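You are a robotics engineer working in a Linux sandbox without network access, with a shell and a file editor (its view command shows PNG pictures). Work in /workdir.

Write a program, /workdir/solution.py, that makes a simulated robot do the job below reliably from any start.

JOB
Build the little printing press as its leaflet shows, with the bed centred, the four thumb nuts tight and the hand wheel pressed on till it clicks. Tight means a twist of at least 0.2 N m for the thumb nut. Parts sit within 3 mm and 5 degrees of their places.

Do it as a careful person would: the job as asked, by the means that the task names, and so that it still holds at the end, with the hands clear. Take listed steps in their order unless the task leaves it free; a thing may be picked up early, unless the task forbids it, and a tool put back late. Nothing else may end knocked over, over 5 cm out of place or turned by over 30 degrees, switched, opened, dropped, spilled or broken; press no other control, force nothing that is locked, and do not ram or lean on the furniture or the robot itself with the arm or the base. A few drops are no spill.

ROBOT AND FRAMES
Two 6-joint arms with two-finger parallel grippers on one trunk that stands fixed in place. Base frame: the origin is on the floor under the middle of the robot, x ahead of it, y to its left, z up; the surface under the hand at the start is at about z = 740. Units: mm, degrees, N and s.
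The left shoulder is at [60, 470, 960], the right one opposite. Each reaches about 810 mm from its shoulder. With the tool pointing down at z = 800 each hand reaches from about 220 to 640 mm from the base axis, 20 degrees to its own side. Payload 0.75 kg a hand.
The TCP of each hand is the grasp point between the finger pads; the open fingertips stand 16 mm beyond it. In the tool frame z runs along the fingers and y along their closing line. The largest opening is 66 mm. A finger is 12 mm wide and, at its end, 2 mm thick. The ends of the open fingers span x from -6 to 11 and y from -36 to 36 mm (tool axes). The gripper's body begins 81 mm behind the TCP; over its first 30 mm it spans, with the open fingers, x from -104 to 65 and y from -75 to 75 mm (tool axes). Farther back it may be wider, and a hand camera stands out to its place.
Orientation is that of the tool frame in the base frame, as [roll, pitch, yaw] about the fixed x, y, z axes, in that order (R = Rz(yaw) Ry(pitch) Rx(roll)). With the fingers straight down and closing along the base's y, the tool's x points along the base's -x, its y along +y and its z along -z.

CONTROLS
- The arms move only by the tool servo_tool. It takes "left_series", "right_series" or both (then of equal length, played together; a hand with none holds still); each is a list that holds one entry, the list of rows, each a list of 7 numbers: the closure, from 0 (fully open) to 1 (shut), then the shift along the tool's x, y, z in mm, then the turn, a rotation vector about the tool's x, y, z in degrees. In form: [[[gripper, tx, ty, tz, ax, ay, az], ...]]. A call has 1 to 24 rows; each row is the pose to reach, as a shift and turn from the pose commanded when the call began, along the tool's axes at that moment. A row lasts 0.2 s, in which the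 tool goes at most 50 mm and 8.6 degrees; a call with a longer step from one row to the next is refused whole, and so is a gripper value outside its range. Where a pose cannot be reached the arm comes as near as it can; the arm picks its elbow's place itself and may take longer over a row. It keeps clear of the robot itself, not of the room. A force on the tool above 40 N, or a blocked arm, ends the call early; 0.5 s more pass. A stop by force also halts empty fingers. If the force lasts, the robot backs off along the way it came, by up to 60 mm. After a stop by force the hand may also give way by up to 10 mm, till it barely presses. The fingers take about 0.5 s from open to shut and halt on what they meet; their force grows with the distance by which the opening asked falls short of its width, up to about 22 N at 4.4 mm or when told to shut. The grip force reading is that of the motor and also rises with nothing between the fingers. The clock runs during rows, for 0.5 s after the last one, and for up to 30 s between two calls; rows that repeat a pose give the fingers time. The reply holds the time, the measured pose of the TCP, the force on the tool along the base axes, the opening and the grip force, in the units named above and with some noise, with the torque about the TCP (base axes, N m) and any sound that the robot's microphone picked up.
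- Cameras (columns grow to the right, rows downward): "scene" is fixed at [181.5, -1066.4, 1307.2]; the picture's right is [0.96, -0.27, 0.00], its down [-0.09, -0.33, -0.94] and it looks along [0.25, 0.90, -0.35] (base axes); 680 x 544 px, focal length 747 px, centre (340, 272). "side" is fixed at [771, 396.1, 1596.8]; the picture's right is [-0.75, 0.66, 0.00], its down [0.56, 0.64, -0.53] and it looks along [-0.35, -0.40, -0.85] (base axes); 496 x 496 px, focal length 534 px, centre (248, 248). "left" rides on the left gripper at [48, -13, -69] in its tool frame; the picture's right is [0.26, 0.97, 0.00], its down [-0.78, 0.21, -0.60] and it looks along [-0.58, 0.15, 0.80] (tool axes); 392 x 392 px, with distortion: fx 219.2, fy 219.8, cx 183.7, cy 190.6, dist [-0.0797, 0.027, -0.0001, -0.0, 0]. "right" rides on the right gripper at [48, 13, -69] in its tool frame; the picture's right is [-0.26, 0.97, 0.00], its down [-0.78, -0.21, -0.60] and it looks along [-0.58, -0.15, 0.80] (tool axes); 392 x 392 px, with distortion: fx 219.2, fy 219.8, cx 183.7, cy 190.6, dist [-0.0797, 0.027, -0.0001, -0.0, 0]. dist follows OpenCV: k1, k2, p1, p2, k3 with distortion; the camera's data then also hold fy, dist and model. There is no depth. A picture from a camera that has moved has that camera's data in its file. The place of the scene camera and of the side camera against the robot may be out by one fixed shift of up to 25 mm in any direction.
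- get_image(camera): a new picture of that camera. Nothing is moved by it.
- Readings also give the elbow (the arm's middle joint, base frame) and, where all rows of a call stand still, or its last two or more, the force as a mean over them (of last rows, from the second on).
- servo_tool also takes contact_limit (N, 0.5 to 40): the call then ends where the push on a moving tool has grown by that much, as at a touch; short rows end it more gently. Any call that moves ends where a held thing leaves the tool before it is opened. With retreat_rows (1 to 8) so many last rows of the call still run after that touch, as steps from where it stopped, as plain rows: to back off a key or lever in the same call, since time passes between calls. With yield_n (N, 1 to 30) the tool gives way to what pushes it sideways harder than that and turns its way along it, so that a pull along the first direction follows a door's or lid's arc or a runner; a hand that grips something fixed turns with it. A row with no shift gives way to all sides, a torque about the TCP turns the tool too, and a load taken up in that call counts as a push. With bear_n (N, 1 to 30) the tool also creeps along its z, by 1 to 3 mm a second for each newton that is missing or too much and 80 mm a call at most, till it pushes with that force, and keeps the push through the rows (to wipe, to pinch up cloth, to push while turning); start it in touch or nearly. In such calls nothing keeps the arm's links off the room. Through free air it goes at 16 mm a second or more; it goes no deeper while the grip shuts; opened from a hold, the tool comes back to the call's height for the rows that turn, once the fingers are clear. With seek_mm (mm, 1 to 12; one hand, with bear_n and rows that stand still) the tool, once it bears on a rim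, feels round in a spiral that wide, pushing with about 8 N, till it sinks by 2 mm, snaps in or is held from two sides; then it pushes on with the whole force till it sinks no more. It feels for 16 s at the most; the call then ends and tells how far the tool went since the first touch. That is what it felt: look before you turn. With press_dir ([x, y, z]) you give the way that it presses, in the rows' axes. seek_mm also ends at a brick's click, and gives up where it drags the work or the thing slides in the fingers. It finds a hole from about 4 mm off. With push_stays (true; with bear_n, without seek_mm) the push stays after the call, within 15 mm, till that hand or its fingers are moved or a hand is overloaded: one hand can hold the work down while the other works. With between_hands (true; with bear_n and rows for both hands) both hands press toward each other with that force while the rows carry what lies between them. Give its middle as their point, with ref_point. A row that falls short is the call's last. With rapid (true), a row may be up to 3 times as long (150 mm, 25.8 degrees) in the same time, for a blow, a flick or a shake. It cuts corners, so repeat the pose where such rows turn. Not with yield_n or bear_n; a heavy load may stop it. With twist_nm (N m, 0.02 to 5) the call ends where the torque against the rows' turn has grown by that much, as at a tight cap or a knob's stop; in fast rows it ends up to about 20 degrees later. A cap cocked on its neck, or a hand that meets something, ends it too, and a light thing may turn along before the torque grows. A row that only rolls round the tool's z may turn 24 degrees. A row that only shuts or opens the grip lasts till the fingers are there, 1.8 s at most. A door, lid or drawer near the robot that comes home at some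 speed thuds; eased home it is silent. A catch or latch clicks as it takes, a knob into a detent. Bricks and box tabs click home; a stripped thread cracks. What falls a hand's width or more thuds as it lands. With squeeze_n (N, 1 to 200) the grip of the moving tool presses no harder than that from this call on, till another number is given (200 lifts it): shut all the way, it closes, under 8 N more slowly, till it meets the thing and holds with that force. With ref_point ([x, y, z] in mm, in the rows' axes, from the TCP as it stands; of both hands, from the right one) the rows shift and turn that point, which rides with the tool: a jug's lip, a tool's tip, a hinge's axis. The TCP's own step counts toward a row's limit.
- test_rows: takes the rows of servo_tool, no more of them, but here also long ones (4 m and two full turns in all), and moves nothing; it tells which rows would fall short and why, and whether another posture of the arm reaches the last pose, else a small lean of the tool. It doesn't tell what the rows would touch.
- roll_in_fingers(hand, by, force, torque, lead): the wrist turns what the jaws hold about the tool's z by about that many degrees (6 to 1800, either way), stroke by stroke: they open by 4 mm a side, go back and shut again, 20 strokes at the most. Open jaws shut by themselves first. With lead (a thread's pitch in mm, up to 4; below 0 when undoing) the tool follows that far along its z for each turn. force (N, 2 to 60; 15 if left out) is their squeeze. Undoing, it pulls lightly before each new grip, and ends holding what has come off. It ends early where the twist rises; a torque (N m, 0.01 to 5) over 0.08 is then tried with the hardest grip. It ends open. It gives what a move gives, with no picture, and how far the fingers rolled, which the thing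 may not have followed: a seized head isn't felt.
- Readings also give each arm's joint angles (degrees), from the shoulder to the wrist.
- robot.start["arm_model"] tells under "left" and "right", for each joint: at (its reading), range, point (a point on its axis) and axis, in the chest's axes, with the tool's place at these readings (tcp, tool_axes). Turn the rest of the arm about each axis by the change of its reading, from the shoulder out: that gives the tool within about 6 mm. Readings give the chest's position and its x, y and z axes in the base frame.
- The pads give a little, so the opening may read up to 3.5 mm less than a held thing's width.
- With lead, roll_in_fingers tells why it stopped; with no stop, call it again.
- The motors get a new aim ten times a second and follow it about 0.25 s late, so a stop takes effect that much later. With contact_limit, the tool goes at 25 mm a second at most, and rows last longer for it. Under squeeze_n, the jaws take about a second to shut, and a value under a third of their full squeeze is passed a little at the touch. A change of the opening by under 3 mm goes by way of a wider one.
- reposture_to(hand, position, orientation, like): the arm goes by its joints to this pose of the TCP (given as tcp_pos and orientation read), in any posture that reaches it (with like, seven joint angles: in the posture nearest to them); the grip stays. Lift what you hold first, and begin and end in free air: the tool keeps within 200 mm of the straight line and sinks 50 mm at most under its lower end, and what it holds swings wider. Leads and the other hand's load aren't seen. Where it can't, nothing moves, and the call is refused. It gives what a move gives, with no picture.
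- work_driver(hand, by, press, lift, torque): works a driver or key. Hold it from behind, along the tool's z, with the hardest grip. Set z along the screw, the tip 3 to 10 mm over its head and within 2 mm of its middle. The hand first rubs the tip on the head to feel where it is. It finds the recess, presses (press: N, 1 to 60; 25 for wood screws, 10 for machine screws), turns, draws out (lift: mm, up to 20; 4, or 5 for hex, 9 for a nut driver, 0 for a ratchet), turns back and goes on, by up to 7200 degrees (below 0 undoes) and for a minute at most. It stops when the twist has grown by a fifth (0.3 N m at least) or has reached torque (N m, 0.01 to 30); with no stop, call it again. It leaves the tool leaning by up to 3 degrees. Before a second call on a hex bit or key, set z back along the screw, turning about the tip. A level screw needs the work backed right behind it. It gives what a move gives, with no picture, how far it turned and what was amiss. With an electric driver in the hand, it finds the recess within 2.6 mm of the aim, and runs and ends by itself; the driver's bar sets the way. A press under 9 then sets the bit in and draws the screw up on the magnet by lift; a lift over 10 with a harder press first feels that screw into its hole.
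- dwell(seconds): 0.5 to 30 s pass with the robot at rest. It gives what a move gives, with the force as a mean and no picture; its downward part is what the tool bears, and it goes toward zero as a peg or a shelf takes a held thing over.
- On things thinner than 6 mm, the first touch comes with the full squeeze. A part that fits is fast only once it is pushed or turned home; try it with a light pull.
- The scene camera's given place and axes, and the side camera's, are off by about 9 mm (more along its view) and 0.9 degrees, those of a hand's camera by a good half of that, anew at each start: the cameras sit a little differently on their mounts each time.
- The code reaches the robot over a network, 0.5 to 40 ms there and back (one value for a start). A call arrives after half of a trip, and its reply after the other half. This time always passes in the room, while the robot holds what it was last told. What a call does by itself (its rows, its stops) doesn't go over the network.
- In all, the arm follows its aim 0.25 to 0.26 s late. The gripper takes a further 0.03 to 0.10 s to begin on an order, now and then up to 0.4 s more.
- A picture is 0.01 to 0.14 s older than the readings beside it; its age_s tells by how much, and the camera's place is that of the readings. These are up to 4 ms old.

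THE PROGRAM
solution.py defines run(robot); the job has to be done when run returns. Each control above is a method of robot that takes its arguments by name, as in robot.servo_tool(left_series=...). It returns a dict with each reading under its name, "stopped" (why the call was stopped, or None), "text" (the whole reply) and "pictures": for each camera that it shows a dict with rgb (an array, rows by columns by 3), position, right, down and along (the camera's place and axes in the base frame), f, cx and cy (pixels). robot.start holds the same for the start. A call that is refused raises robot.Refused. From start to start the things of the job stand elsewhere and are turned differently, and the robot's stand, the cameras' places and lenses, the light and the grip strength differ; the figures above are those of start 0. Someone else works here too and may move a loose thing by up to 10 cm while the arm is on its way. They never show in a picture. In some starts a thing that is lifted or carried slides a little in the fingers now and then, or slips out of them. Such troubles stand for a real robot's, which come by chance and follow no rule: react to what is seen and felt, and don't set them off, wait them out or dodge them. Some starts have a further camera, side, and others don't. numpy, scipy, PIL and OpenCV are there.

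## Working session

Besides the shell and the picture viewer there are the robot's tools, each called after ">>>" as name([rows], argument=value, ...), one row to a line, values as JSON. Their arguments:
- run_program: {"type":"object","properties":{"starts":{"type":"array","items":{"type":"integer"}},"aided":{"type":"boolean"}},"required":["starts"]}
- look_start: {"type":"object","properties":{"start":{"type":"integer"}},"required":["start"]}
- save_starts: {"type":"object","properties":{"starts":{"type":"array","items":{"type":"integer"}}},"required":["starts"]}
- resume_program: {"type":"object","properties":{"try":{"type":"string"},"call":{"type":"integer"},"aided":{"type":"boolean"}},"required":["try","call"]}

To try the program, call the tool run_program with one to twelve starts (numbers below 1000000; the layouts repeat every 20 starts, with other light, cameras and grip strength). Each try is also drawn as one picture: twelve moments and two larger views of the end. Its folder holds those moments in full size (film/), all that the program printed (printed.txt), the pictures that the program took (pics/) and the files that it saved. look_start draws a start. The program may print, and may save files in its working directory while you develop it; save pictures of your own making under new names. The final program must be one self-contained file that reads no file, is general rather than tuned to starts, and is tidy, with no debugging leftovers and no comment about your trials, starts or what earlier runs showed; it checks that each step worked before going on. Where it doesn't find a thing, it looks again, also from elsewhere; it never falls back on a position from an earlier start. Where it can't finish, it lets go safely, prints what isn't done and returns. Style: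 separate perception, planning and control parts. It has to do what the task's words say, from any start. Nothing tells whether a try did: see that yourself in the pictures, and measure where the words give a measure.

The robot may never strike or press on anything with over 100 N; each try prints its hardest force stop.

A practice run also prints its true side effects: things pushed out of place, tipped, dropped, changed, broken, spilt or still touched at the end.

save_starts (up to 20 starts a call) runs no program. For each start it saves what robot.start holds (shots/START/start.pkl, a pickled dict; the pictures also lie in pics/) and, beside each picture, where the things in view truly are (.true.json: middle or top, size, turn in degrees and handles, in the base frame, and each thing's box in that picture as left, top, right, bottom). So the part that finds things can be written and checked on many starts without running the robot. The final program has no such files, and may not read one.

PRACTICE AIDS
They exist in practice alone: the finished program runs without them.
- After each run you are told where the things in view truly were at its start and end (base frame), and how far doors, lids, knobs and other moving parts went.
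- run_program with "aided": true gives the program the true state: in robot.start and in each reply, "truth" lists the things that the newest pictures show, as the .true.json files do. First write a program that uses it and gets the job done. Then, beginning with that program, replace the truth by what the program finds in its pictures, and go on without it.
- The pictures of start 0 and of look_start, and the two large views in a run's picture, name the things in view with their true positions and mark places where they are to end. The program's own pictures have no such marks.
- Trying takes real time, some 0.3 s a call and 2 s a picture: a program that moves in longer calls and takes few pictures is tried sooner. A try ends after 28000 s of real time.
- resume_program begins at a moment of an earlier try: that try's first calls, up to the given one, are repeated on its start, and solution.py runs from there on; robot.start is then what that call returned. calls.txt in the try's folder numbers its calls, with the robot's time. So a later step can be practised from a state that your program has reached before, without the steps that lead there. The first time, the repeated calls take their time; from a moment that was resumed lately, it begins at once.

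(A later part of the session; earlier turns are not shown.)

```bash
cd /workdir; cat src/b_vision.py
```

```text
# ======================================================================================================
# Perception: one picture
# ======================================================================================================

# Colours against the table's, as means and spreads of log brightness, warmth (red against blue) and tint.
PALETTE = {
    "table": ((0, 0, 0), (0.14, 0.03, 0.014)),
    "shade": ((-0.5, 0.03, 0), (0.35, 0.05, 0.025)),
    "cream": ((0.1, -0.01, -0.036), (0.18, 0.035, 0.014)),
    "white": ((0.42, -0.14, -0.027), (0.18, 0.045, 0.02)),
    "grey": ((-0.25, -0.22, -0.04), (0.26, 0.055, 0.025)),
    "black": ((-1.05, -0.19, -0.03), (0.36, 0.075, 0.04)),
    "brown": ((-0.72, -0.13, 0.075), (0.22, 0.055, 0.035)),
    "green": ((-0.6, -0.14, -0.4), (0.35, 0.08, 0.12)),
    "red": ((-0.55, -0.12, 0.82), (0.4, 0.09, 0.22)),
    "yellow": ((-0.5, 0.75, -0.14), (0.4, 0.22, 0.09)),
}
NEUTRAL = ("black", "grey", "steel", "white", "cream")
TONES = np.array([[1 / 3, 1 / 3, 1 / 3], [0, 1, -1], [1, -1.4, 0.4]], np.float32)
CONTRASTS = np.array([[1 / 3, 1 / 3, 1 / 3], [0, 0.8, -0.8], [1, -1.4, 0.4]], np.float32)


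def blurred(image, sigma):
    return cv2.GaussianBlur(image, (0, 0), sigma)


def sample(image, places):
    places = places.astype(np.float32)
    return cv2.remap(image, places[..., 0], places[..., 1], cv2.INTER_LINEAR, borderMode=cv2.BORDER_REPLICATE)


def camera_pose(picture):
    axes = np.array([picture[name] for name in ("right", "down", "along")]).T
    return pose(picture["position"], Rotation.from_matrix(axes).as_matrix())


def coloured(rows, colour):
    """Which rows of an outline bound the colour. Those with little trust are on bare steel."""
    return (rows[:, 10] > 0) & ((rows[:, 9] > 0.35) | (colour == "steel"))


class View:
    """A hand camera's picture, and the fitting of drawings to it. Poses here are in the camera's frame."""

    def __init__(self, picture):
        self.up = camera_pose(picture)[2, :3]
        self.rgb = picture["rgb"].astype(np.float32)
        self.size = self.rgb.shape[0]
        self.focal, self.centre = np.array([picture["f"], picture["fy"]]), np.array([picture["cx"], picture["cy"]])
        self.bend = picture["dist"][:2]
        self.contrasts = blurred(self.rgb, 0.7) @ CONTRASTS.T
        self.colours, self.ridges = {}, {}
        self.random = np.random.default_rng(0)

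    def pixels(self, points):
        flat = points[..., :2] / np.maximum(points[..., 2:], 1)
        square = np.minimum((flat ** 2).sum(-1, keepdims=True), 3)
        return self.centre + self.focal * flat * (1 + square * (self.bend[0] + square * self.bend[1]))

    def rays(self, pixels):
        rays = np.concatenate([(pixels - self.centre) / self.focal, np.ones_like(pixels[..., :1])], -1)
        for _ in range(4):
            rays[..., :2] += (pixels - self.pixels(rays)) / self.focal
        return rays

    def ground(self, camera, level):
        """Where the rays through every fourth pixel meet a level plane."""
        rays = self.rays(np.stack(np.meshgrid(*[np.arange(1.5, self.size, 4)] * 2), -1)) @ camera[:3, :3].T
        return camera[:3, 3] + rays * (camera[2, 3] - level) / np.maximum(-rays[..., 2:], 1e-3)

    def shows(self, points):
        pixels = self.pixels(points)
        return (points[:, 2] > 10) & (pixels > 4).all(1) & (pixels < (self.size - 5, self.size - 18)).all(1)

    def classify(self, table, history):
        """Works out how likely each pixel has each colour, given the grid's cells that should show bare table and
        the table's tones in this camera's earlier pictures."""
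        tones = np.log(blurred(self.rgb, 1.0) + 8) @ TONES.T
        coarse = cv2.resize(tones, table.shape, interpolation=cv2.INTER_AREA)
        history.append(np.median(coarse[table] if table.sum() > 50 else coarse.reshape(-1, 3), 0))
        usual = local = np.median(history, 0)
        for spreads in ((0.5, 0.06, 0.025), (0.2, 0.05, 0.015)):
            weight = table * np.exp(-0.5 * (((coarse - local) / spreads) ** 2).sum(-1))
            local = (blurred(coarse * weight[..., None], 9) + 0.003 * usual) / (blurred(weight, 9)[..., None] + 0.003)
        self.tones = tones - cv2.resize(local.astype(np.float32), tones.shape[:2])
        odds = {name: (1 + (((self.tones - np.float32(mean)) / np.float32(spread)) ** 2).sum(-1) / 8) ** -5.5
                / np.float32(np.prod(spread)) for name, (mean, spread) in PALETTE.items()}
        total = sum(odds.values()) + 0.05
        self.colours = {(name, 0): value / total for name, value in odds.items()}
        self.colours["steel", 0] = self.colours["white", 0] + self.colours["grey", 0]
        self.colours["dark", 0] = np.maximum(-self.tones[..., 0] / 0.9, -self.tones[..., 1] / 0.16).clip(0, 1)

    def colour(self, name, blur):
        if (name, blur) not in self.colours:
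            self.colours[name, blur] = blurred(self.colours[name, 0], blur)
        return self.colours[name, blur]

    def trace(self, rows, frame):
        """Each outline point's pixel, outward normal, length per mm, and motion for a nudge of the frame."""
        points = apply(frame, rows[:, :3])
        pixels = self.pixels(points)
        slopes = np.stack([(self.pixels(points + 0.01 * axis) - pixels) * 100 for axis in frame[:3, :3].T], -1)
        along, outward = np.einsum("nij,nj->ni", slopes, rows[:, 3:6]), np.einsum("nij,nj->ni", slopes, rows[:, 6:9])
        normals = unit(along)[:, ::-1] * (1, -1)
        normals *= np.where((normals * outward).sum(1, keepdims=True) < 0, -1, 1)
        motion = np.concatenate([slopes, np.cross(rows[:, None, :3], slopes) * RAD], -1)
        return pixels, normals, np.linalg.norm(along, axis=1), motion

    def match(self, colour, pixels, normals, weights, blur):
        """How well outlines (one in each row of pixels) have the colour inside and not outside, up to 1."""
        image, depth = self.colour(colour, blur), (0.8 + blur) * normals
        return (sample(image, pixels - depth) - sample(image, pixels + depth)).clip(-1, 1) @ (weights / weights.sum())

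    def creases(self, blur):
        """How near each pixel is to a clear edge, for six directions across it: six pictures, one under the other."""
        if blur not in self.ridges:
            if blur == 1:
                slopes = [cv2.Sobel(self.contrasts, -1, dx, 1 - dx) / (4 * self.contrasts[..., :1] + 60) for dx in (1, 0)]
                sizes = [np.linalg.norm(np.cos(a) * slopes[0] + np.sin(a) * slopes[1], axis=2)
                         for a in np.float32(np.arange(6) * np.pi / 6)]
                tops = cv2.dilate(np.max(sizes, 0), np.ones((5, 5)))
                self.ridges[1] = np.vstack([size ** 2 / (size ** 2 + 0.5 * tops ** 2 + 0.05 ** 2) * 1.5 for size in sizes])
            else:
                self.ridges[blur] = blurred(self.creases(1), 0.8 * blur) * blur ** 0.6
        return self.ridges[blur]

    def agreement(self, rows, colour, pixels, normals, lengths, blur):
        """How well outlines (one in each row of pixels) lie on edges and round their colour."""
        weights, rim = lengths * rows[:, 9], coloured(rows, colour)
        score = self.match(colour, pixels[:, rim], normals[rim], weights[rim], blur) if rim.any() else 0
        if blur <= 4:
            sheets = np.round(np.arctan2(normals[:, 1], normals[:, 0]) * 6 / np.pi) % 6
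            places = pixels.clip(0, self.size - 1) + np.outer(sheets, (0, self.size))
            score = 0.15 * blur * score + sample(self.creases(blur), places) @ (weights / weights.sum())
        return score

    def search(self, rows, colour, frame, cov):
        """The nudge, among those that cov allows, that lays the outline best on the picture."""
        rows = rows[::len(rows) // 130 + 1]
        if len(rows) < 10:
            return np.zeros(6)
        pixels, normals, lengths, motion = self.trace(rows, frame)
        values, vectors = np.linalg.eigh(cov)
        root = vectors * np.sqrt(values.clip(0))
        _, sizes, ways = np.linalg.svd(motion.reshape(-1, 6) @ root / np.sqrt(len(rows)), full_matrices=False)
        root, sizes = root @ ways[sizes > 0.5].T, sizes[sizes > 0.5]
        best = np.zeros((1, len(sizes)))
        for blur, stride in ((8, 12), (4, 6), (2, 3), (2, 2), (1, 1.5), (1, 0.7)):
            if len(sizes) and stride < max(sizes[0] * 1.3, 1):
                spread = np.minimum(1.3, (1e3 if len(best) == 1 else stride) / sizes)
                count = min(200 * len(sizes), 700) // len(best)
                draws = np.repeat(best, count, 0) + self.random.normal(size=(count * len(best), len(sizes))) * spread
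                draws = np.vstack([np.zeros(len(sizes)), best, draws])
                moved = pixels + (draws @ (motion @ root).reshape(-1, len(sizes)).T).reshape(len(draws), -1, 2)
                score = self.agreement(rows, colour, moved, normals, lengths, blur) - 0.003 * (draws ** 2).sum(1)
                best = draws[np.argsort(-score)[:8]]
        return root @ best[0]

    def edges(self, pixels, normals, reach):
        """How far along each normal the nearest clear edge lies, and its contrast."""
        steps = np.arange(-reach - 1, reach + 1.01, 0.5)
        places = pixels[:, None] + steps[:, None] * normals[:, None]
        profile = sum(sample(self.contrasts, places + k * normals[:, None, ::-1] * (1, -1)) for k in (-1, 0, 1)) / 3
        slope, steps = np.linalg.norm(profile[:, 2:] - profile[:, :-2], axis=2), steps[2:-2]
        before, here, after = slope[:, :-2], slope[:, 1:-1], slope[:, 2:]
        peaks = here * (here >= before) * (here > after)
        chosen = np.arange(len(pixels)), np.argmax(peaks * np.exp(-0.5 * (steps / reach) ** 2), 1)
        fine = 0.25 * (before - after)[chosen] / np.minimum((before - 2 * here + after)[chosen], -1e-6)
        return steps[chosen[1]] + fine.clip(-0.5, 0.5), peaks[chosen] / (profile[..., 0].mean(1) + 15)

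    def fit(self, visible, colour, frame, cov, spacing=2.5):
        """Fits the outline that visible(frame) gives, starting from the frame and within cov."""
        rows, _ = visible(frame)
        step = self.search(rows, colour, frame, cov)
        rows, share = visible(nudged(frame, step))
        if np.linalg.norm(step[3:]) > 4:
            step += self.search(rows, colour, nudged(frame, step), cov / 4)
            rows, share = visible(nudged(frame, step))
        if len(rows) < 12:
            return None
        faint = 0.012 if colour == "cream" else 0.025
        for reach in (4, 3, 2.5, 2, 2):
            pixels, normals, lengths, motion = self.trace(rows, nudged(frame, step))
            gaps, contrast = self.edges(pixels, normals, reach)
            slopes = np.einsum("ni,nij->nj", normals, motion)
            worth = rows[:, 9] * np.minimum(lengths * spacing / 4, 1.5)
            weights = worth * (contrast / faint / 4 - 0.2).clip(0, 1) / (1 + (gaps * 4 / reach) ** 2) / 0.35 ** 2
            info, pull = slopes.T @ (slopes * weights[:, None]), slopes.T @ (weights * (gaps + slopes @ step))
            step = cov @ np.linalg.solve(np.eye(6) + info @ cov, pull)
        rim, found = worth * rows[:, 10] + 1e-9, (np.abs(gaps) < 1.1) & (contrast > faint)
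        likeness = max(self.match(colour, pixels[None], normals, rim * coloured(rows, colour) + 1e-9, blur)[0] for blur in (1, 2))
        support = rim @ found / rim.sum()
        if colour == "steel":       # it mirrors what is about it, so a clear outline has to do
            likeness = max(1.3 * likeness, support - 0.5)
        bias = 0.08 + 0.0008 * np.linalg.norm(apply(frame, rows[:, :3].mean(0)))
        radius = max(rows[:, :3].std(0).max() * 1.7, 8)
        temper = np.eye(6) + info * np.repeat([bias, bias / radius / RAD], 3) ** 2
        return Fit(nudged(frame, step), np.linalg.solve(temper, info), np.linalg.solve(temper, pull - info @ step),
                   support, likeness, share, 4 * rim.sum(), worth @ (2 * found - 1))


class Fit(collections.namedtuple("Fit", "frame info rest support likeness share length merit")):
    """A fitted outline: info and rest are the normal equations for a further nudge of its frame. Support is the
    part of it that lies on edges, likeness how well its colour ends there, share how much shows (length pixels),
    and merit what the picture confirms of all its lines, less what it does not."""

    def pull(self, expected):
        return self.rest + self.info @ offset(expected, self.frame)

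    def unspun(self, expected):
        """The fit without what it says of the turn about y."""
        share = self.info[4] / (self.info[4, 4] + 1e-9)
        return self._replace(frame=self.frame @ pose(axes=rot(Y * -offset(expected, self.frame)[4])),
                             info=self.info - np.outer(share, self.info[4]), rest=self.rest - share * self.rest[4])

    def convincing(self, margin=0.0):
        return self.support > 0.58 + margin * (1.4 - 1.5 * self.likeness) and self.likeness > 0.2 + margin / 2


# ======================================================================================================
# Perception: the scene
# ======================================================================================================

WORK_LOW, WORK_HIGH = np.array([150.0, -370]), np.array([715.0, 520])
ORDER = ("base", "clamp", "spacer", "saddle", "rest", "wheel", "black roller", "nut", "bed", "silver roller")


def spreads(*values):
    return np.diag(np.square(values, dtype=float))


def outer_spreads(frame, *values):
    """Spreads along and about the axes in which a frame is given, as the covariance of its own nudge."""
    turn = carried(pose(axes=frame[:3, :3]))
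    return turn @ spreads(*values) @ turn.T


def on_table(places, beyond=0):
    return (places[..., :2] > WORK_LOW - beyond).all(-1) & (places[..., :2] < WORK_HIGH + beyond).all(-1)


class Thing:
    """A part, with its pose in whatever holds it: the table (None), the base, or a hand (by its name)."""

    def __init__(self, kind, slot):
        self.kind, self.shape, self.slot = kind, SHAPES[kind], slot
        self.holder, self.local = None, np.eye(4)
        self.fit = None         # in the newest picture
        self.lost = False
        self.grasp = None       # by which it was last taken

    def __repr__(self):
        return self.kind


class Scene:
    """A Kalman filter over the poses of all things and the errors of both arms."""

    def __init__(self, start):
        self.linkages = {hand: Linkage(start, hand) for hand in HANDS}
        self.slots = {hand: np.arange(Linkage.SIZE) + i * Linkage.SIZE for i, hand in enumerate(HANDS)}
        self.mounts, self.looked, self.bends = {}, {}, {}
        for hand in HANDS:
            self.mounts[hand] = inverse(read_pose(start, hand)) @ camera_pose(start["pictures"][hand])
            self.looked[hand] = self.linkages[hand].angles
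        self.cov = spreads(*np.tile(Linkage.SPREAD, 2))
        self.things, self.stands = [], []
        self.hints = []         # scores, kinds and places at which a closer look may pay
< truncated lines 271-334 >
...  """Forgets what was known of a thing's pose and sets it anew."""
        thing.holder, thing.local, thing.lost = holder, local, False
        self.cov[thing.slot], self.cov[:, thing.slot] = 0, 0
        self.loosen(thing, cov)

    def hand_over(self, thing, holder):
        """Keeps a thing where it is and lets it ride with another holder from now on."""
        local = inverse(self.frame(holder)) @ self.frame(thing)
        change = np.eye(len(self.cov))
        change[thing.slot] = self.gain(thing) - carried(local) @ self.gain(holder)
        self.cov = change @ self.cov @ change.T
        thing.holder, thing.local = holder, local

    def add(self, kind):
        thing = Thing(kind, np.arange(6) + len(self.cov))
        self.cov = np.pad(self.cov, (0, 6))
        self.things.append(thing)
        return thing

    def observe(self, hand, picture, doubted=None):
        """Takes in a picture. doubted maps things to what their covariance may have grown by."""
        self.linkages[hand].refine(camera_pose(picture) @ inverse(self.mounts[hand]))
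        self.forget_play(hand)
        view, doubted = View(picture), doubted or {}
        view.classify(self.bare_table(view, hand), self.table_tones[hand])
        if self.finger_looks[hand] < 4 and self.linkages[hand].width > 30 and all(thing.holder != hand for thing in self.things):
            self.fit_fingers(view, hand)
        for thing in self.things:
            thing.fit = None
        strayed = [thing for thing in self.things if thing.lost]
        for thing in sorted(self.things, key=lambda t: (t.holder != hand, t in doubted, ORDER.index(t.kind))):
            self.track(view, hand, thing, doubted.get(thing))
        self.discover(view, hand)
        for thing in strayed:
            if thing.lost and (thing.kind == "base" or self.vacant(thing.kind, thing.local)):
                thing.lost = False
                self.track(view, hand, thing, None, strict=True)
                thing.lost = thing.fit is None
        return view

    def forget_play(self, hand):
        """The part of the arm's error that changes with its posture fades as it moves."""
        kept = np.exp(-np.linalg.norm(self.linkages[hand].angles - self.looked[hand]) / 25)
        slots = self.slots[hand][Linkage.PLAY]
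        self.cov[slots] *= kept
        self.cov[:, slots] *= kept
        self.cov[slots, slots] += (1 - kept ** 2) * Linkage.SPREAD[Linkage.PLAY] ** 2
        self.linkages[hand].errors[Linkage.PLAY] *= kept
        self.looked[hand] = self.linkages[hand].angles

    def fit_fingers(self, view, hand):
        rows = finger_outline(self.linkages[hand].width)

        def visible(frame):
            return rows[view.shows(apply(frame, rows[:, :3]))], 1.0

        seen = inverse(self.mount(hand))
        gain = self.gain(hand) - self.camera_gain(hand, seen)
        fit = view.fit(visible, "dark", seen, gain @ self.cov @ gain.T + spreads(0.3, 0.3, 0.3, 0, 0, 0))
        if fit and fit.support > 0.72:
            self.update(gain, fit.info / 2, fit.pull(seen) / 2)
            self.finger_looks[hand] += 1

    def screens(self, hand, besides=None, colours=None):
        """What can stand in the camera's way: solids, the way into their frame, and a safety margin."""
        camera = self.camera(hand)
        return [(finger_solids(self.linkages[hand].width), self.mount(hand), 1.2)] + [
            (thing.shape.solids, inverse(self.frame(thing)) @ camera, 0.8)
            for thing in self.present() if thing is not besides and (colours is None or thing.shape.colour in colours)]

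    def bare_table(self, view, hand, beyond=0, colours=None):
        """The cells of the picture's grid that look at the table and at no known thing (of these colours)."""
        camera = self.camera(hand)
        places = view.ground(camera, TABLE)
        points = apply(inverse(camera), places.reshape(-1, 3))
        bare = on_table(places, beyond).ravel() & view.shows(points)
        bare[bare] = ~hidden(points[bare], self.screens(hand, None, colours), 2)
        return bare.reshape(places.shape[:2])

    @staticmethod
    def visibility(view, shape, screens, riders=()):
        """A function that gives, for a frame, the rows of the shape's outline that show and their share of it."""
        def visible(frame):
            rows = shape.outline(frame, view.up)
            rows = rows[~hidden(apply(frame, rows[:, :3]), [(shape.solids, inverse(frame), -0.4)])]
            points = apply(frame, rows[:, :3])
            shown = view.shows(points)
            own = [(rider.shape.solids, inverse(frame @ rider.local), 0.8) for rider in riders]
            shown[shown] = ~hidden(points[shown], screens + own)
            return rows[shown], rows[shown, 9].sum() / (rows[:, 9].sum() + 1e-9)
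        return visible

    def fit_shape(self, view, shape, screens, seen, cov, riders=()):
        fit = view.fit(self.visibility(view, shape, screens, riders), shape.colour, seen,
                       cov + spreads(0, 0, 0, 0, shape.spin, 0), shape.step)
        return fit.unspun(seen) if fit and shape.spin else fit

    def track(self, view, hand, thing, doubt, strict=False):
        """Fits a thing about where it is expected. A mounted one is believed to have moved only on clear evidence."""
        seen = inverse(self.camera(hand)) @ self.frame(thing)
        distance = np.linalg.norm(seen[:3, 3])
        if thing not in self.present() or distance > 520 or not view.shows(apply(seen, thing.shape.edges[:, :3])).any():
            return
        gain = self.gain(thing) - self.camera_gain(hand, seen)
        expected, screens = gain @ self.cov @ gain.T, self.screens(hand, thing)
        if doubt is None and thing.holder is None:
            doubt = outer_spreads(thing.local, 2, 2, 0, 0, 0, 2)
        fit = None if doubt is None else self.fit_shape(view, thing.shape, screens, seen, 1.5 * expected + doubt)
        favour = 0.1 * isinstance(thing.holder, Thing)
        if fit is None or favour or fit.support < 0.8:
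            firm = self.fit_shape(view, thing.shape, screens, seen, 1.5 * expected)
            if firm and (fit is None or firm.support + favour > fit.support):
                fit = firm
        if fit is None or fit.length < 25 or strict and not (fit.convincing(0.12) and fit.length > 100):
            return
        if not fit.convincing():
            plain = fit.share > 0.7 or thing.kind == "base" and fit.length > 200
            thing.lost = thing.holder is None and plain and distance < 380 and not fit.convincing(-0.1)
            return
        pull = fit.pull(seen)
        surprise = pull @ np.linalg.lstsq(fit.info + fit.info @ expected @ fit.info, pull, rcond=1e-9)[0]
        if surprise > 25:
            if doubt is None or fit.share < 0.4:
                return
            self.loosen(thing, doubt * 4)
        self.update(gain, fit.info, pull)
        thing.fit = fit

    def discover(self, view, hand):
        """Looks for the things that are not known or not where they were."""
        if "base" in self.missing():
            self.seek_base(view, hand)
        for kinds in (["wheel"], ORDER[1:]):
            found = [(kind, self.examine(view, hand, kind, ray))
                     for kind in kinds if kind in self.missing() for ray in self.patches(view, hand, kind)]
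            for kind, fit in sorted((f for f in found if f[1]), key=lambda f: -f[1].support - f[1].likeness):
                near = np.linalg.norm(fit.frame[:3, 3]) < 240 or len(LIES[kind]) == 1 or not self.strayed(kind)
                if near and fit.share > 0.7 and fit.convincing(0.14):
                    self.adopt(hand, kind, fit)
                elif fit.support > 0.5 and fit.likeness > 0.3 and self.vacant(kind, self.camera(hand) @ fit.frame):
                    self.hints.append((fit.support + fit.likeness, kind, (self.camera(hand) @ fit.frame)[:3, 3]))
        self.hints = [hint for hint in self.hints if hint[1] in self.missing()]

    def strayed(self, kind):
        return [thing for thing in self.find(kind) if thing.lost]

    def missing(self):
        return [kind for kind in ORDER if sum(not thing.lost for thing in self.find(kind)) < COUNTS[kind]]

    def seek_base(self, view, hand):
        """Lays the base's square over the picture's green, as seen from above, and fits it from there."""
        camera, shape, trials = self.camera(hand), SHAPES["base"], []
        places = view.ground(camera, TABLE + PLATE)
        votes = 2 * view.colour("green", 1) - view.colour("table", 1) - view.colour("shade", 1)
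        votes = cv2.resize(votes, places.shape[:2], interpolation=cv2.INTER_AREA)[on_table(places)]
        before = next((heading(base.local[:3, 0]) for base in self.find("base")), -90)
        riders = [rider for base in self.find("base") for rider in self.riders(base)]
        for axes in (rot(Z * (before + turn)) for turn in range(-44, 45, 4)):
            sums = np.histogram2d(*(places[on_table(places)] @ axes)[:, :2].T, np.arange(-902, 902, 4), weights=votes)[0]
            sums = cv2.boxFilter(sums, -1, (41, 41), normalize=False)
            cell = np.argwhere(sums > sums.max() - 0.5).mean(0)
            trials.append((sums.max(), pose(axes @ (*(4 * cell - 900), TABLE), axes)))
        score, frame = max(trials, key=lambda trial: trial[0])
        fit = score > 150 and self.fit_shape(view, shape, self.screens(hand), inverse(camera) @ frame,
                                             spreads(6, 6, 3, 2, 2, 4), riders)
        if fit and fit.convincing(0.14) and np.linalg.eigvalsh(fit.info[np.ix_((0, 1, 5), (0, 1, 5))])[0] > 1:
            self.adopt(hand, "base", fit)

    def patches(self, view, hand, kind):
        """Rays, in base axes, to where the picture has much of a kind's colour and nothing known accounts for it."""
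        camera, colour = self.camera(hand), SHAPES[kind].colour
        alike = NEUTRAL if colour in NEUTRAL else (colour,)
        bare = self.bare_table(view, hand, 30, alike if self.strayed(kind) else None).astype(np.float32)
        image = blurred(view.colour(colour, 1) * cv2.resize(bare, (view.size,) * 2), 12 if kind == "bed" else 4)
        peaks = np.argwhere((image >= cv2.dilate(image, np.ones((21, 21)))) & (image > 0.3))
        rays = []
        for row, column in sorted(peaks, key=lambda p: -image[p[0], p[1]])[:6]:
            ray = camera[:3, :3] @ view.rays(np.array([[column, row]], float))[0]
            ray *= (TABLE + 20 - camera[2, 3]) / min(ray[2], -1e-3)
            if np.linalg.norm(ray) < 470 and all(np.linalg.norm(ray - other) > 25 for other in rays):
                rays.append(ray)
        return rays

    def examine(self, view, hand, kind, ray):
        """The best fit of a kind of thing along a ray. One that has strayed may lie in any way, and on other things."""
        camera, shape, strayed = self.camera(hand), SHAPES[kind], self.strayed(kind)
        screens, fits = self.screens(hand), []
        for lie in LIES[kind] if strayed else [AXES]:
            score, seen = self.rough_match(view, camera, kind, lie, resting_height(kind, lie) if strayed else STANDING[kind], ray)
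            if score > 0.12:
                gain = self.camera_gain(hand, seen)
                slack = outer_spreads(lie, *((4, 4, 7, 5, 5, 5) if strayed else (3, 3, 2, 1, 1, 5)))
                fits.append(self.fit_shape(view, shape, screens, seen, slack + gain @ self.cov @ gain.T / 2))
        return max(filter(None, fits), key=lambda fit: fit.merit, default=None)

    @staticmethod
    def rough_match(view, camera, kind, lie, height, ray):
        """Tries a part that lies one way in all turns and at all places near a ray; gives the best score and frame."""
        shape, trials = SHAPES[kind], []
        corners = shape.solids[0].corners @ lie.T
        place = camera[:3, 3] + ray * (TABLE + height + 0.5 * corners[:, 2].max() - camera[2, 3]) / ray[2]
        shifts = np.array(list(itertools.product(np.linspace(-1, 1, 11), np.linspace(-1, 1, 15), [0])))
        shifts = (shifts * (np.ptp(corners, axis=0) * 0.4 + 4)) @ lie
        for yaw in range(96, 270, 12) if np.ptp(np.ptp(corners[:, :2], axis=0)) > 1 else [0]:
            seen = inverse(camera) @ pose((*place[:2], TABLE + height), rot(Z * yaw) @ lie)
            rows = shape.outline(seen, view.up)
            rows = rows[coloured(rows, shape.colour)]
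            rows = rows[::len(rows) // 60 + 1]
            _, normals, lengths, _ = view.trace(rows, seen)
            scores = view.match(shape.colour, view.pixels(apply(seen, rows[:, :3] + shifts[:, None])), normals,
                                lengths * rows[:, 9].clip(0.4, 1), 2)
            trials.append((scores.max(), seen @ pose(shifts[scores.argmax()])))
        return max(trials, key=lambda trial: trial[0])

    def vacant(self, kind, frame):
        """Whether a part could be at this frame: on the table, and not inside a known thing."""
        core = apply(frame, SHAPES[kind].solids[0].corners * np.array([0.6, 0.3, 0])[:, None, None]).reshape(-1, 3)
        return on_table(frame[:3, 3]) and all(thing.shape.solids[0].distance(apply(inverse(self.frame(thing)), core)).min() > 0
                                              for thing in self.present())

    def adopt(self, hand, kind, fit):
        """Takes a fitted thing into the scene, as lying on the table unless the fit says otherwise."""
        camera, strayed = self.camera(hand), self.strayed(kind)
        frame = camera @ fit.frame
        lie = max(LIES[kind], key=lambda axes: axes[2] @ frame[2, :3])
        height, ray = resting_height(kind, lie) if strayed else STANDING[kind], frame[:3, 3] - camera[:3, 3]
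        tilt = np.cross(frame[:3, :3] @ lie[2], Z) / RAD
        slack = (1.5 if kind in ROUND else 0.2) * np.ones(3)
        if strayed and kind != "base" and (kind in ROUND or np.linalg.norm(tilt) > 6 or frame[2, 3] > TABLE + height + 6):
            slack = (3, 4, 4)
        else:
            frame = pose(frame[:3, 3] + ray * (TABLE + height - frame[2, 3]) / ray[2], rot(tilt) @ frame[:3, :3])
        if kind not in self.missing() or not self.vacant(kind, frame):
            return
        thing = min(strayed, key=lambda t: np.linalg.norm(t.local[:3, 3] - frame[:3, 3])) if strayed else self.add(kind)
        if kind in ROUND and not strayed:
            self.stands.append(frame[:3, 3])
        self.put(thing, None, frame, outer_spreads(frame, 40, 40, *slack, 20))
        seen = inverse(camera) @ frame
        self.update(self.gain(thing) - self.camera_gain(hand, seen), fit.info, fit.pull(seen))
        thing.fit = fit


def hidden(points, screens, extra=0.0):
    """Which points, in the camera's frame, lie behind any of the screens."""
    result = np.zeros(len(points), bool)
    for solids, way, margin in screens:
        inner = apply(way, points)
        for solid in solids:
            result |= solid.blocks(way[:3, 3], inner, margin + extra)
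    return result
```

```bash
cd /workdir; sed -n 268,338p src/b_vision.py; cat src/c_plan.py
```

```text
        self.cov = spreads(*np.tile(Linkage.SPREAD, 2))
        self.things, self.stands = [], []
        self.hints = []         # scores, kinds and places at which a closer look may pay
        self.finger_looks = dict.fromkeys(HANDS, 0)
        self.table_tones = {hand: [] for hand in HANDS}

    def find(self, kind):
        return [thing for thing in self.things if thing.kind == kind]

    def present(self):
        """The things whose place is known."""
        return [thing for thing in self.things if not thing.lost and not getattr(thing.holder, "lost", False)]

    def on_stand(self, frame):
        return any(np.linalg.norm(frame[:2, 3] - stand[:2]) < 45 for stand in self.stands)

    def riders(self, holder):
        return [thing for thing in self.things if thing.holder is holder]

    def frame(self, item):
        """Where a thing, a hand's tool or the room (None) is."""
        if item is None:
            return np.eye(4)
        if item in HANDS:
            return self.linkages[item].true_tool(self.linkages[item].angles)
        return self.frame(item.holder) @ item.local

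    def mount(self, hand):
        return nudged(self.mounts[hand], self.linkages[hand].errors[Linkage.MOUNT])

    def camera(self, hand):
        return self.frame(hand) @ self.mount(hand)

    def gain(self, item):
        """The nudge of an item's frame for a change of the filter's state."""
        gain = np.zeros((6, len(self.cov)))
        if item in HANDS:
            if item not in self.bends or self.bends[item][0] is not self.linkages[item].angles:
                self.bends[item] = self.linkages[item].angles, self.linkages[item].sensitivity(self.linkages[item].angles)
            gain[:, self.slots[item]] = self.bends[item][1]
        elif item is not None:
            gain = carried(item.local) @ self.gain(item.holder)
            gain[:, item.slot] += np.eye(6)
        return gain

    def camera_gain(self, hand, seen):
        """The nudge of a frame that rides with the camera at the pose seen."""
        gain = carried(self.mount(hand)) @ self.gain(hand)
        gain[:, self.slots[hand][Linkage.MOUNT]] += np.eye(6)
        return carried(seen) @ gain

    def update(self, gain, info, pull):
        across = self.cov @ gain.T
        weight = across @ np.linalg.inv(np.eye(6) + info @ gain @ across)
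        change = weight @ pull
        self.cov -= weight @ info @ across.T
        self.cov = (self.cov + self.cov.T) / 2
        for hand in HANDS:
            self.linkages[hand].errors += change[self.slots[hand]]
        for thing in self.things:
            thing.local = nudged(thing.local, change[thing.slot])

    def loosen(self, thing, cov):
        self.cov[np.ix_(thing.slot, thing.slot)] += cov

    def put(self, thing, holder, local, cov):
        """Forgets what was known of a thing's pose and sets it anew."""
        thing.holder, thing.local, thing.lost = holder, local, False
        self.cov[thing.slot], self.cov[:, thing.slot] = 0, 0
        self.loosen(thing, cov)



# ======================================================================================================
# Planning
# ======================================================================================================

SIDE = {"left": 1, "right": -1}
STRETCH = 596.0                         # the wrist's greatest useful distance from its shoulder
PALM = [cuboid((-28, -75, -135), (28, 75, -81)), cuboid((-104, -25, -135), (0, 25, -81)),
        cuboid((-45, -45, -250), (45, 45, -135))]
CAMERA = cuboid((-21, -21, -24), (21, 21, 1))
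PLATFORM = Shape("black", 10).box((-100, -600, TABLE), (148, 600, 868))       # the robot's own stand

# How a kind is held: the room at each side of it on taking and on leaving it, and the fingertips' height in it.
Hold = collections.namedtuple("Hold", "room ease tip")
HOLDS = {"saddle": Hold(8, 5, 1), "spacer": Hold(8, 5, 11), "clamp": Hold(8, 5, 1.5), "rest": Hold(8, 5, 5),
         "nut": Hold(7, 5, -2.5), "bed": Hold(4, 1.7, -2.6), "wheel": Hold(6, 5, -4),
         "black roller": Hold(5, 4, -5), "silver roller": Hold(5, 3.5, -4)}

# A grasp is a pose of the tool in a part's frame. A plan adds by which of its symmetries the part is taken, and
# the frame at which it is put down.
Grasp = collections.namedtuple("Grasp", "cost tool width room")
Plan = collections.namedtuple("Plan", "cost grasp turn goal")


@functools.cache
def symmetries(kind):
    """The turns that leave a kind of part as it is."""
    spins = range(0, 360, 15) if kind == "nut" else (0,) if kind in ("silver roller", "wheel") else (0, 180)
    rolls = range(0, 360, 6) if kind in ROUND else (0, 180) if kind in ("spacer", "nut") else (0,)
    return np.array([pose(axes=rot(Z * spin) @ rot(Y * roll)) for spin in spins for roll in rolls])


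@functools.cache
def grasps(kind, final):
    """The grasps of a kind, the cheapest first. Final ones suit its seat; the others take it however it lies."""
    steepest = 0 if final and kind == "nut" else 24 if final and kind in BLOCKS else 56
    pitches = [pitch for pitch in (*range(0, 57, 8), -10, -20) if abs(pitch) <= steepest]
    yaws = (-90,) if final and kind == "wheel" else (90, -90) if kind in ("silver roller", "wheel") else (90,)
    rolls = (0, 90, -90, 180) if kind in BLOCKS and not final else (0,)
    result = []
    for roll, yaw, pitch in itertools.product(rolls, yaws, pitches):
        corners, axes = SHAPES[kind].solids[0].corners @ rot(Y * roll), downward(yaw, pitch)
        low, high = corners.min(0), corners.max(0)
        if kind in BLOCKS:
            shifts = (-13, 18) if roll % 180 and kind != "rest" else (0,) if final else (0, -20, 20)
        else:
            shifts = (0, -8, 8, -14, 14) if "roller" in kind else (0,) if kind != "bed" else (-5,) if final else (0, -30, 30)
        for shift, room in itertools.product(shifts, (HOLDS[kind].room, 3)):
            height = (high[2] - 13 if roll else HOLDS[kind].tip) + 4 * abs(np.sin(pitch * RAD))
            tip = TIP * (kind != "nut" or pitch != 0, 1, 1)
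            tool = pose(axes=rot(Y * roll)) @ pose(((low[0] + high[0]) / 2, shift, height) - axes @ tip, axes)
            result.append(Grasp(abs(pitch) / 16 + abs(shift) / 15 + 9 * (room == 3), tool, round(high[0] - low[0]), room))
    return sorted(result, key=lambda grasp: grasp.cost)


def exit_way(tool):
    """The way by which open fingers leave a part: upward, but never along their closing line."""
    return unit(Z - tool[2, 1] * tool[:3, 1])


class Planner:
    """Finds reachable, collision-free poses and routes in the scene as it is believed to be."""

    def __init__(self, scene):
        self.scene = scene

    def obstacles(self, *besides):
        """Each standing thing's body, the way into its frame, and points on it."""
        result = [(PLATFORM.body, np.eye(4), PLATFORM.skeleton)]
        for thing in self.scene.things:
            if thing not in besides and thing.holder not in HANDS:
                frame = self.scene.frame(thing)
                result.append((thing.shape.body, inverse(frame), apply(frame, thing.shape.skeleton)))
        return result

    def gripper(self, hand, width, load=None):
        extra = [Solid(apply(load.local, solid.corners)) for solid in load.shape.solids] if load else []
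        return Body(finger_solids(width) + PALM + [Solid(apply(self.scene.mounts[hand], CAMERA.corners))] + extra)

    @staticmethod
    def gap(body, tool, obstacles):
        """The least distance between a body that rides with the tool and the obstacles, and its lowest point."""
        corners, way, least = apply(tool, body.corners), inverse(tool), 30.0
        low, high = corners.min(0) - least, corners.max(0) + least
        for solid, into, points in obstacles:
            points = points[(points > low).all(1) & (points < high).all(1)]
            if len(points):
                least = min(least, body.distance(apply(way, points)), solid.distance(apply(into, corners)))
        return least, corners[:, 2].min()

    def posture(self, hand, tool):
        """Joint readings, well within their limits and with the wrist unflipped, for a pose of the tool, or None."""
        linkage = self.scene.linkages[hand]
        if linkage.stretch(tool) > STRETCH + 6:
            return None
        bearing = heading(apply(tool, linkage.wrist) - linkage.shoulder)
        yaw = wrapped(heading(np.cross(tool[:3, 1], Z)) - bearing)
        for roll in (0, 75, -75):
            angles = linkage.solve(tool, [-SIDE[hand] * bearing, 25, 85, roll, 50, SIDE[hand] * yaw])
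            if angles is not None:
                angles = wrapped(angles)
                inside = np.abs(angles - linkage.limits.mean(1)) < np.ptp(linkage.limits, axis=1) / 2 - 5
                if inside.all() and abs(angles[3]) < 120 and angles[4] > 15:
                    return angles
        return None

    def strain(self, hand, tools):
        """A quick guess at how awkward each of these poses is for the arm."""
        linkage = self.scene.linkages[hand]
        stretch = np.linalg.norm(tools[:, :3] @ (*linkage.wrist, 1) - linkage.shoulder, axis=1)
        outward = unit((tools[:, :3, 3] - linkage.shoulder) * (1, 1, 0))
        twist = wrapped(heading(np.cross(tools[:, :3, 1], Z).T) - heading(outward.T))
        lean = np.linalg.norm(tools[:, :2, 2], axis=1) + np.abs(np.cross(tools[:, :3, 2], outward)[:, 2])
        cost = ((stretch - 545).clip(0) / 28) ** 2 + (twist / 90) ** 2 + lean + 4 * tools[:, 2, 1] ** 2
        return np.where((200 < stretch) & (stretch < STRETCH) & (tools[:, 2, 2] < -0.5), cost, np.inf)

    def reaches(self, hand, kind, frame):
        """Whether a hand can hold a kind of part at this frame from straight above."""
        return np.isfinite(self.strain(hand, frame @ symmetries(kind) @ grasps(kind, True)[0].tool).min())

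    def best_frame(self, hand, frames, grasp, room, obstacles, floor, bound):
        """The least cost below bound of holding a part at one of these frames by a grasp, and that frame's index."""
        tools, best = frames @ grasp.tool, (bound, None)
        strains = self.strain(hand, tools)
        for i in np.argsort(strains)[:12]:
            if strains[i] >= best[0]:
                break
            body, cost = self.gripper(hand, grasp.width + 2 * room), 0
            for rise in (0, 15, 35, 60, 85):
                gap, low = self.gap(body, shifted(tools[i], exit_way(tools[i]) * rise), obstacles)
                cost = max(cost, strains[i] + (max(11 - gap, 0) / 3) ** 2) if gap > 0 and low > floor else np.inf
                if cost >= best[0]:
                    break
            if cost < best[0] and self.posture(hand, tools[i]) is not None:
                best = cost, i
        return best

    def transfer(self, hand, thing, goals, final=False, frame=None):
        """The best plan for taking a thing from where it is (or from the frame) to one of the goals, or None."""
        frame = self.scene.frame(thing) if frame is None else frame
        obstacles, turns, best = self.obstacles(thing), symmetries(thing.kind), Plan(40, None, None, None)
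        goals = np.concatenate([goal @ turns for goal in goals])
        floor = TABLE + (4.5 if thing.kind in ROUND and self.scene.on_stand(frame) else 1.5)
        for grasp in grasps(thing.kind, final):
            if grasp.cost > best.cost:
                break
            bound = best.cost - grasp.cost - self.strain(hand, goals @ grasp.tool).min()
            taking, i = self.best_frame(hand, frame @ turns, grasp, grasp.room, obstacles, floor, bound)
            if i is not None:
                bound = best.cost - grasp.cost - taking
                leaving, j = self.best_frame(hand, goals, grasp, HOLDS[thing.kind].ease, obstacles, TABLE + 1.5, bound)
                if j is not None:
                    best = Plan(grasp.cost + taking + leaving, grasp, turns[i], goals[j])
        return None if best.grasp is None else best

    def within_reach(self, hand, tool):
        """The pose, drawn toward the shoulder if it is too far from it."""
        linkage = self.scene.linkages[hand]
        inward = unit((linkage.shoulder - apply(tool, linkage.wrist)) * (1, 1, 0))
        while linkage.stretch(tool) > STRETCH and tool[2, 3] < 1200:
            tool = shifted(tool, 3 * inward)
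        return tool

    def route(self, hand, target, load=None, lowest=TABLE):
        """Joint-space waypoints that go up, across as low as is safe, and down to the target."""
        linkage, obstacles = self.scene.linkages[hand], self.obstacles()
        body, ends = self.gripper(hand, linkage.width, load), (self.scene.frame(hand), self.within_reach(hand, target))
        goal = self.posture(hand, ends[1])
        if goal is None:
            raise Trouble(f"the {hand} arm cannot reach {target[:3, 3].round()}")
        margin = 20 if np.linalg.norm(ends[0][:2, 3] - ends[1][:2, 3]) > 30 else 8
        for level in np.arange(max(lowest, min(end[2, 3] for end in ends)), 1060, 12):
            lifted = [self.within_reach(hand, shifted(end, Z * max(level - end[2, 3], 0))) for end in ends]
            knots = [linkage.solve(tool, near) for tool, near in zip(lifted, (linkage.angles, goal))]
            if knots[0] is None or knots[1] is None:
                continue
            count = int(np.abs(knots[1] - knots[0]).max() / 2.5) + 2
            checks = (self.gap(body, linkage.true_tool(angles), obstacles) for angles in np.linspace(*knots, count))
            if all(gap > margin and low > TABLE + margin + 5 for gap, low in checks):
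                return self.leg(linkage, ends[0], lifted[0], linkage.angles)[1:] + self.leg(linkage, lifted[1], ends[1], goal)
        raise Trouble(f"the {hand} arm has no free way to {target[:3, 3].round()}")

    @staticmethod
    def leg(linkage, start, end, near):
        count = int(np.linalg.norm(end[:3, 3] - start[:3, 3]) / 30) + 2
        knots = [linkage.solve(pose(place, start[:3, :3]), near) for place in np.linspace(start[:3, 3], end[:3, 3], count)]
        return [knot for knot in knots if knot is not None]

    def lookouts(self, hand, place):
        """Poses of the empty hand from which its camera sees a place from near, and from several sides."""
        body, obstacles = self.gripper(hand, OPENING), self.obstacles()
        for turn in (0, 55, -55):
            axes = downward(heading(place - self.scene.linkages[hand].shoulder) + turn)
            tools = (self.within_reach(hand, pose((*(place + 25 * axes[:, 0])[:2], TABLE + height), axes))
                     for height in range(115, 200, 12))
            tool = next((tool for tool in tools if self.gap(body, tool, obstacles)[0] > 22), None)
            if tool is not None and np.linalg.norm((tool[:3, 3] - place)[:2]) < 170 and self.posture(hand, tool) is not None:
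                yield tool

    def free_places(self, hand, thing, lie, wish, avoid=()):
        """Places on bare table with room for a thing and the fingers, the most wished-for first. Each is a list of
        frames, for the turns in which the thing fits there."""
        def cells(points):
            return ((points[..., :2] + 600) / 2).astype(np.int32).clip(0, 799)

        stands = [stand + cuboid((-45, -70, 0), (45, 70, 1)).corners for stand in self.scene.stands]
        bare = np.ones((800, 800), np.uint8)
        for points in [points for _, _, points in self.obstacles(thing)] + stands + list(avoid):
            cv2.fillConvexPoly(bare, cv2.convexHull(cells(points)[:, ::-1].copy()), 0)
        room = 2 * cv2.distanceTransform(bare, cv2.DIST_L2, 5)
        turns = [rot(Z * yaw) @ lie for yaw in range(0, 360, 20)]
        prints = np.array([thing.shape.skeleton[::3] @ axes.T for axes in turns])
        options = []
        for x, y in itertools.product(range(245, 560, 15), range(-320, 441, 15)):
            place = np.array([x, y, TABLE + resting_height(thing.kind, lie)])
            if 260 < np.linalg.norm((place - self.scene.linkages[hand].shoulder)[:2]) < 530:
                rooms = room[tuple(cells(place + prints).T)].min(0)
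                if rooms.max() > 22:
                    cost = np.linalg.norm(place[:2] - wish) + 5 * max(60 - np.median(rooms), 0)
                    frames = [pose(place, axes) for axes, free in zip(turns, rooms) if free > max(22, min(rooms.max() - 8, 40))]
                    options.append((cost, place, frames))
        chosen = []
        for _, place, frames in sorted(options, key=lambda option: option[0]):
            if len(chosen) < 3 and all(np.linalg.norm(place - others[0][:3, 3]) > 60 for others in chosen):
                chosen.append(frames)
        return chosen

    def in_the_way(self, frames, shape, margin, *besides):
        """The loose things that a shape would come near as it passes through these frames."""
        def near(thing):
            points = apply(self.scene.frame(thing), thing.shape.skeleton * (1, 1, 0))
            return any(shape.solids[0].distance(apply(inverse(frame), points) * (1, 1, 0)).min() < margin for frame in frames)
        return [thing for thing in self.scene.things if thing not in besides and thing.holder is None and near(thing)]
```

```bash
cd /workdir; cat src/d_arm.py
```

```text
# ======================================================================================================
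# Control: the arms
# ======================================================================================================

class Rig:
    """Both arms: it plays their commands as rows, and every reply updates both."""

    def __init__(self, robot, linkages):
        self.robot, self.reply = robot, robot.start
        self.arms = {hand: Arm(self, linkages[hand]) for hand in HANDS}
        self.snapped = False        # by ear: a snap fit has taken, and has not popped off since

    def call(self, control, **arguments):
        try:
            self.reply = getattr(self.robot, control)(**arguments)
        except self.robot.Refused as refusal:
            raise Trouble(f"a call was refused: {refusal}") from refusal
        for arm in self.arms.values():
            arm.linkage.read(self.reply)
        for sound in re.findall("snap|click|pop", str(self.reply.get("heard"))):
            self.snapped = sound != "pop"
        return self.reply

    def play(self, commands, **options):
        """Plays each given arm's commanded joint angles, all in step; returns why they stopped, if they did."""
        arms = list(commands)
        steps, i = list(np.stack([[arm.command, *commands[arm]] for arm in arms], 1)), 1
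        while i < len(steps):
            if max(arm.span(a, b) for arm, a, b in zip(arms, steps[i - 1], steps[i])) > 46:
                steps.insert(i, (steps[i - 1] + steps[i]) / 2)
            else:
                i += 1
        for first in range(1, len(steps), 24):
            batch = np.array(steps[first:first + 24])
            stopped = self.send({arm: (arm.rows(batch[:, i]), batch[-1, i]) for i, arm in enumerate(arms)}, **options)
            if stopped:
                return stopped
        return None

    def send(self, moves, **options):
        """Sends each given arm's rows, which end at the commanded joint angles given with them."""
        reply = self.call("servo_tool", **options, **{arm.hand + "_series": [rows] for arm, (rows, _) in moves.items()})
        for arm, (_, command) in moves.items():
            arm.command = command
            if "commanded pose is now" in reply["text"] or arm.hand + " hand out of reach" in reply["text"]:
                arm.command, arm.sense = arm.angles, np.zeros(6)
        if any(arm.held and (arm.linkage.width < arm.held - 6 or "left the tool" in reply["text"]) for arm in moves):
            raise Trouble("a part slipped out of the fingers")
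        return reply["stopped"] or ("out of reach" if "hand out of reach" in reply["text"] else None)


class Arm:
    """Moves a soft arm in joint space, leading each joint by the play that its friction leaves."""

    SAG = np.array([0, -0.45, 0, 0, 0, 0])                       # a command lies this far off its joint's reading,
    PLAY = np.array([0.2, 0.82, 0.33, 0.18, 0.18, 0.15])         # leads it by this much either way,
    DRIFT = np.array([0.06, 0.2, 0.33, 0.26, 0.23, 0.21])        # and by some more or less as the posture changes
    JERK = np.array([0.04, 0.1, 0.08, 0.05, 0.04, 0.04])
    STIFFNESS = np.array([1.05, 4, 4, 0.17, 0.65, 0.14])         # N m for a degree

    def __init__(self, rig, linkage):
        self.rig, self.linkage, self.hand = rig, linkage, linkage.hand
        self.command, self.doubt = self.angles, self.DRIFT ** 2  # the robot does not tell what it was commanded
        self.sense = np.zeros(6)
        self.closure, self.held = 0.0, None                      # held is the width of what the fingers carry

    @property
    def angles(self):
        return self.linkage.angles

    @property
    def tool(self):
        return self.linkage.true_tool(self.angles)

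    def span(self, start, end):
        """The length of a move between two postures, with turns counted as lengths."""
        change = offset(self.linkage.links(start)[0], self.linkage.links(end)[0])
        return max(np.linalg.norm(change[:3]), 5.5 * np.linalg.norm(change[3:]))

    def rows(self, commands):
        origin = self.linkage.links(self.command)[0]
        return [[self.closure, *offset(origin, self.linkage.links(command)[0]).tolist()] for command in commands]

    def reach(self, target, near=None):
        angles = self.linkage.solve(target, self.angles if near is None else near)
        if angles is None:
            raise Trouble(f"the {self.hand} arm cannot reach {target[:3, 3].round()}")
        return angles

    def lead(self, path):
        """The commands that draw the joints through these readings; a joint is not reversed for a trifle."""
        here, command, commands = self.angles, self.command, []
        for goal in path:
            moving = np.abs(goal - here) > np.where((goal - here) * self.sense < 0, 1.5 * self.JERK, 0.025)
            self.sense = np.where(moving, np.sign(goal - here), self.sense)
            command = np.where(moving, goal + self.SAG + self.sense * self.PLAY, command)
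            here = np.where(moving, goal, here)
            commands.append(command)
        return commands

    def anchor(self):
        """Corrects the record of the command while nothing pushes, as the joints cannot be far from it then."""
        leeway = self.PLAY + 2.5 * self.DRIFT
        self.command = self.command.clip(self.angles + self.SAG - leeway, self.angles + self.SAG + leeway)

    def follow(self, path, free=True, **options):
        """Goes through these readings. In free air, what the joints fall short by corrects the record of the command."""
        if free:
            self.anchor()
        before, commands = self.angles, self.lead(path)
        moved = (np.array(commands) != self.command).any(0)
        stopped = self.rig.play({self: commands}, **options)
        self.doubt = self.doubt + self.DRIFT ** 2 * min(np.linalg.norm(self.angles - before) / 60 + 0.06, 1)
        if free and not stopped:
            stuck = np.abs(self.angles - before) < 0.05
            short = self.command - self.angles - self.SAG - self.sense * self.PLAY + stuck * self.sense * self.JERK
            gain = moved * self.doubt / (self.doubt + 0.15 ** 2)
            self.command = self.command - gain * short.clip(-0.8, 0.8)
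            self.doubt = self.doubt * (1 - gain)
        return stopped

    def sweep(self, waypoints, speed=30.0):
        """Goes through joint-space waypoints, easing in and out."""
        knots = np.array([self.angles, *waypoints])
        marks = np.cumsum([0] + [self.span(a, b) + 1e-6 for a, b in zip(knots, knots[1:])])
        count = int(marks[-1] / speed) + 3
        pace = np.minimum(np.arange(1, count + 1), np.arange(count, 0, -1)).clip(None, 2.5) ** 1.5
        stations = np.cumsum(pace) / pace.sum() * marks[-1]
        stopped = self.follow(np.array([np.interp(stations, marks, joint) for joint in knots.T]).T)
        if stopped:
            raise Trouble(f"the {self.hand} arm was stopped on its way: {stopped}")

    def through(self, targets):
        path = [self.angles]
        for target in targets:
            path.append(self.reach(target, path[-1]))
        return path[1:]

    def line(self, target, step=10.0, free=True, **options):
        """Goes straight to a pose of the true tool."""
        start, count = self.tool, int(self.span(self.angles, self.reach(target)) / step) + 1
        poses = [nudged(start, share * offset(start, target)) for share in np.linspace(0, 1, count + 1)[1:]]
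        return self.follow(self.through(poses), free, **options)

    def effect(self, point):
        """The shift of a point of the tool and its turn, in base axes, for a degree of each joint."""
        effect = self.linkage.jacobian(self.angles)
        effect[:3] += np.cross(effect[3:].T, self.tool[:3, :3] @ point).T * RAD
        return effect

    def straining(self, force, point):
        """The command that makes a point of the tool push with a force (base axes) where it is."""
        twists = force @ self.effect(point)[:3] / RAD / 1000 / self.STIFFNESS
        self.sense = np.sign(twists) * (np.abs(twists) > self.JERK)
        return self.angles + self.SAG + self.sense * self.PLAY + twists

    def settle(self, target, slack, point=(0, 0, 0), tries=4):
        """Trims the joints that help most till a point of the tool is within slack (base axes) of its aim."""
        weights = 1 / np.array(slack, float)
        for attempt in range(tries + 1):
            tool = self.tool
            miss = weights * np.r_[apply(target, point) - apply(tool, point), rotvec(target @ inverse(tool))]
            if np.abs(miss).max() < 1 or attempt == tries:
                return np.abs(miss).max()
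            effect = self.effect(point) * weights[:, None]
            choices = []
            for used in list(itertools.product((0, 1), repeat=6))[1:]:
                step = np.linalg.lstsq(effect * used, miss, rcond=1e-9)[0]
                risk = self.JERK * used * np.where(step * self.sense > 0, 1, 2)
                choices.append((((miss - effect @ step) ** 2).sum() + ((effect * risk) ** 2).sum(), tuple(step)))
            if self.follow([self.angles + min(choices)[1]]):
                return np.inf

    @property
    def twist(self):
        """How far the wrist is rolled about the tool's z: clockwise, as seen from behind the hand."""
        return -SIDE[self.hand] * self.angles[5]

    def roll(self, twist, step=22.0, **options):
        """Rolls the wrist alone."""
        command = np.r_[self.command[:5], -SIDE[self.hand] * twist]
        turn = twist + SIDE[self.hand] * self.command[5]
        turns = np.linspace(0, turn, int(abs(turn) / step) + 2)[1:]
        self.sense[5] = np.sign(command[5] - self.command[5])
        return self.rig.send({self: ([[self.closure, 0, 0, 0, 0, 0, float(turn)] for turn in turns], command)}, **options)

    def grip(self, width, **options):
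        self.closure, self.held = float(np.clip(1 - width / OPENING, 0, 1)), None
        return self.rig.play({self: [self.command]}, **options)
```

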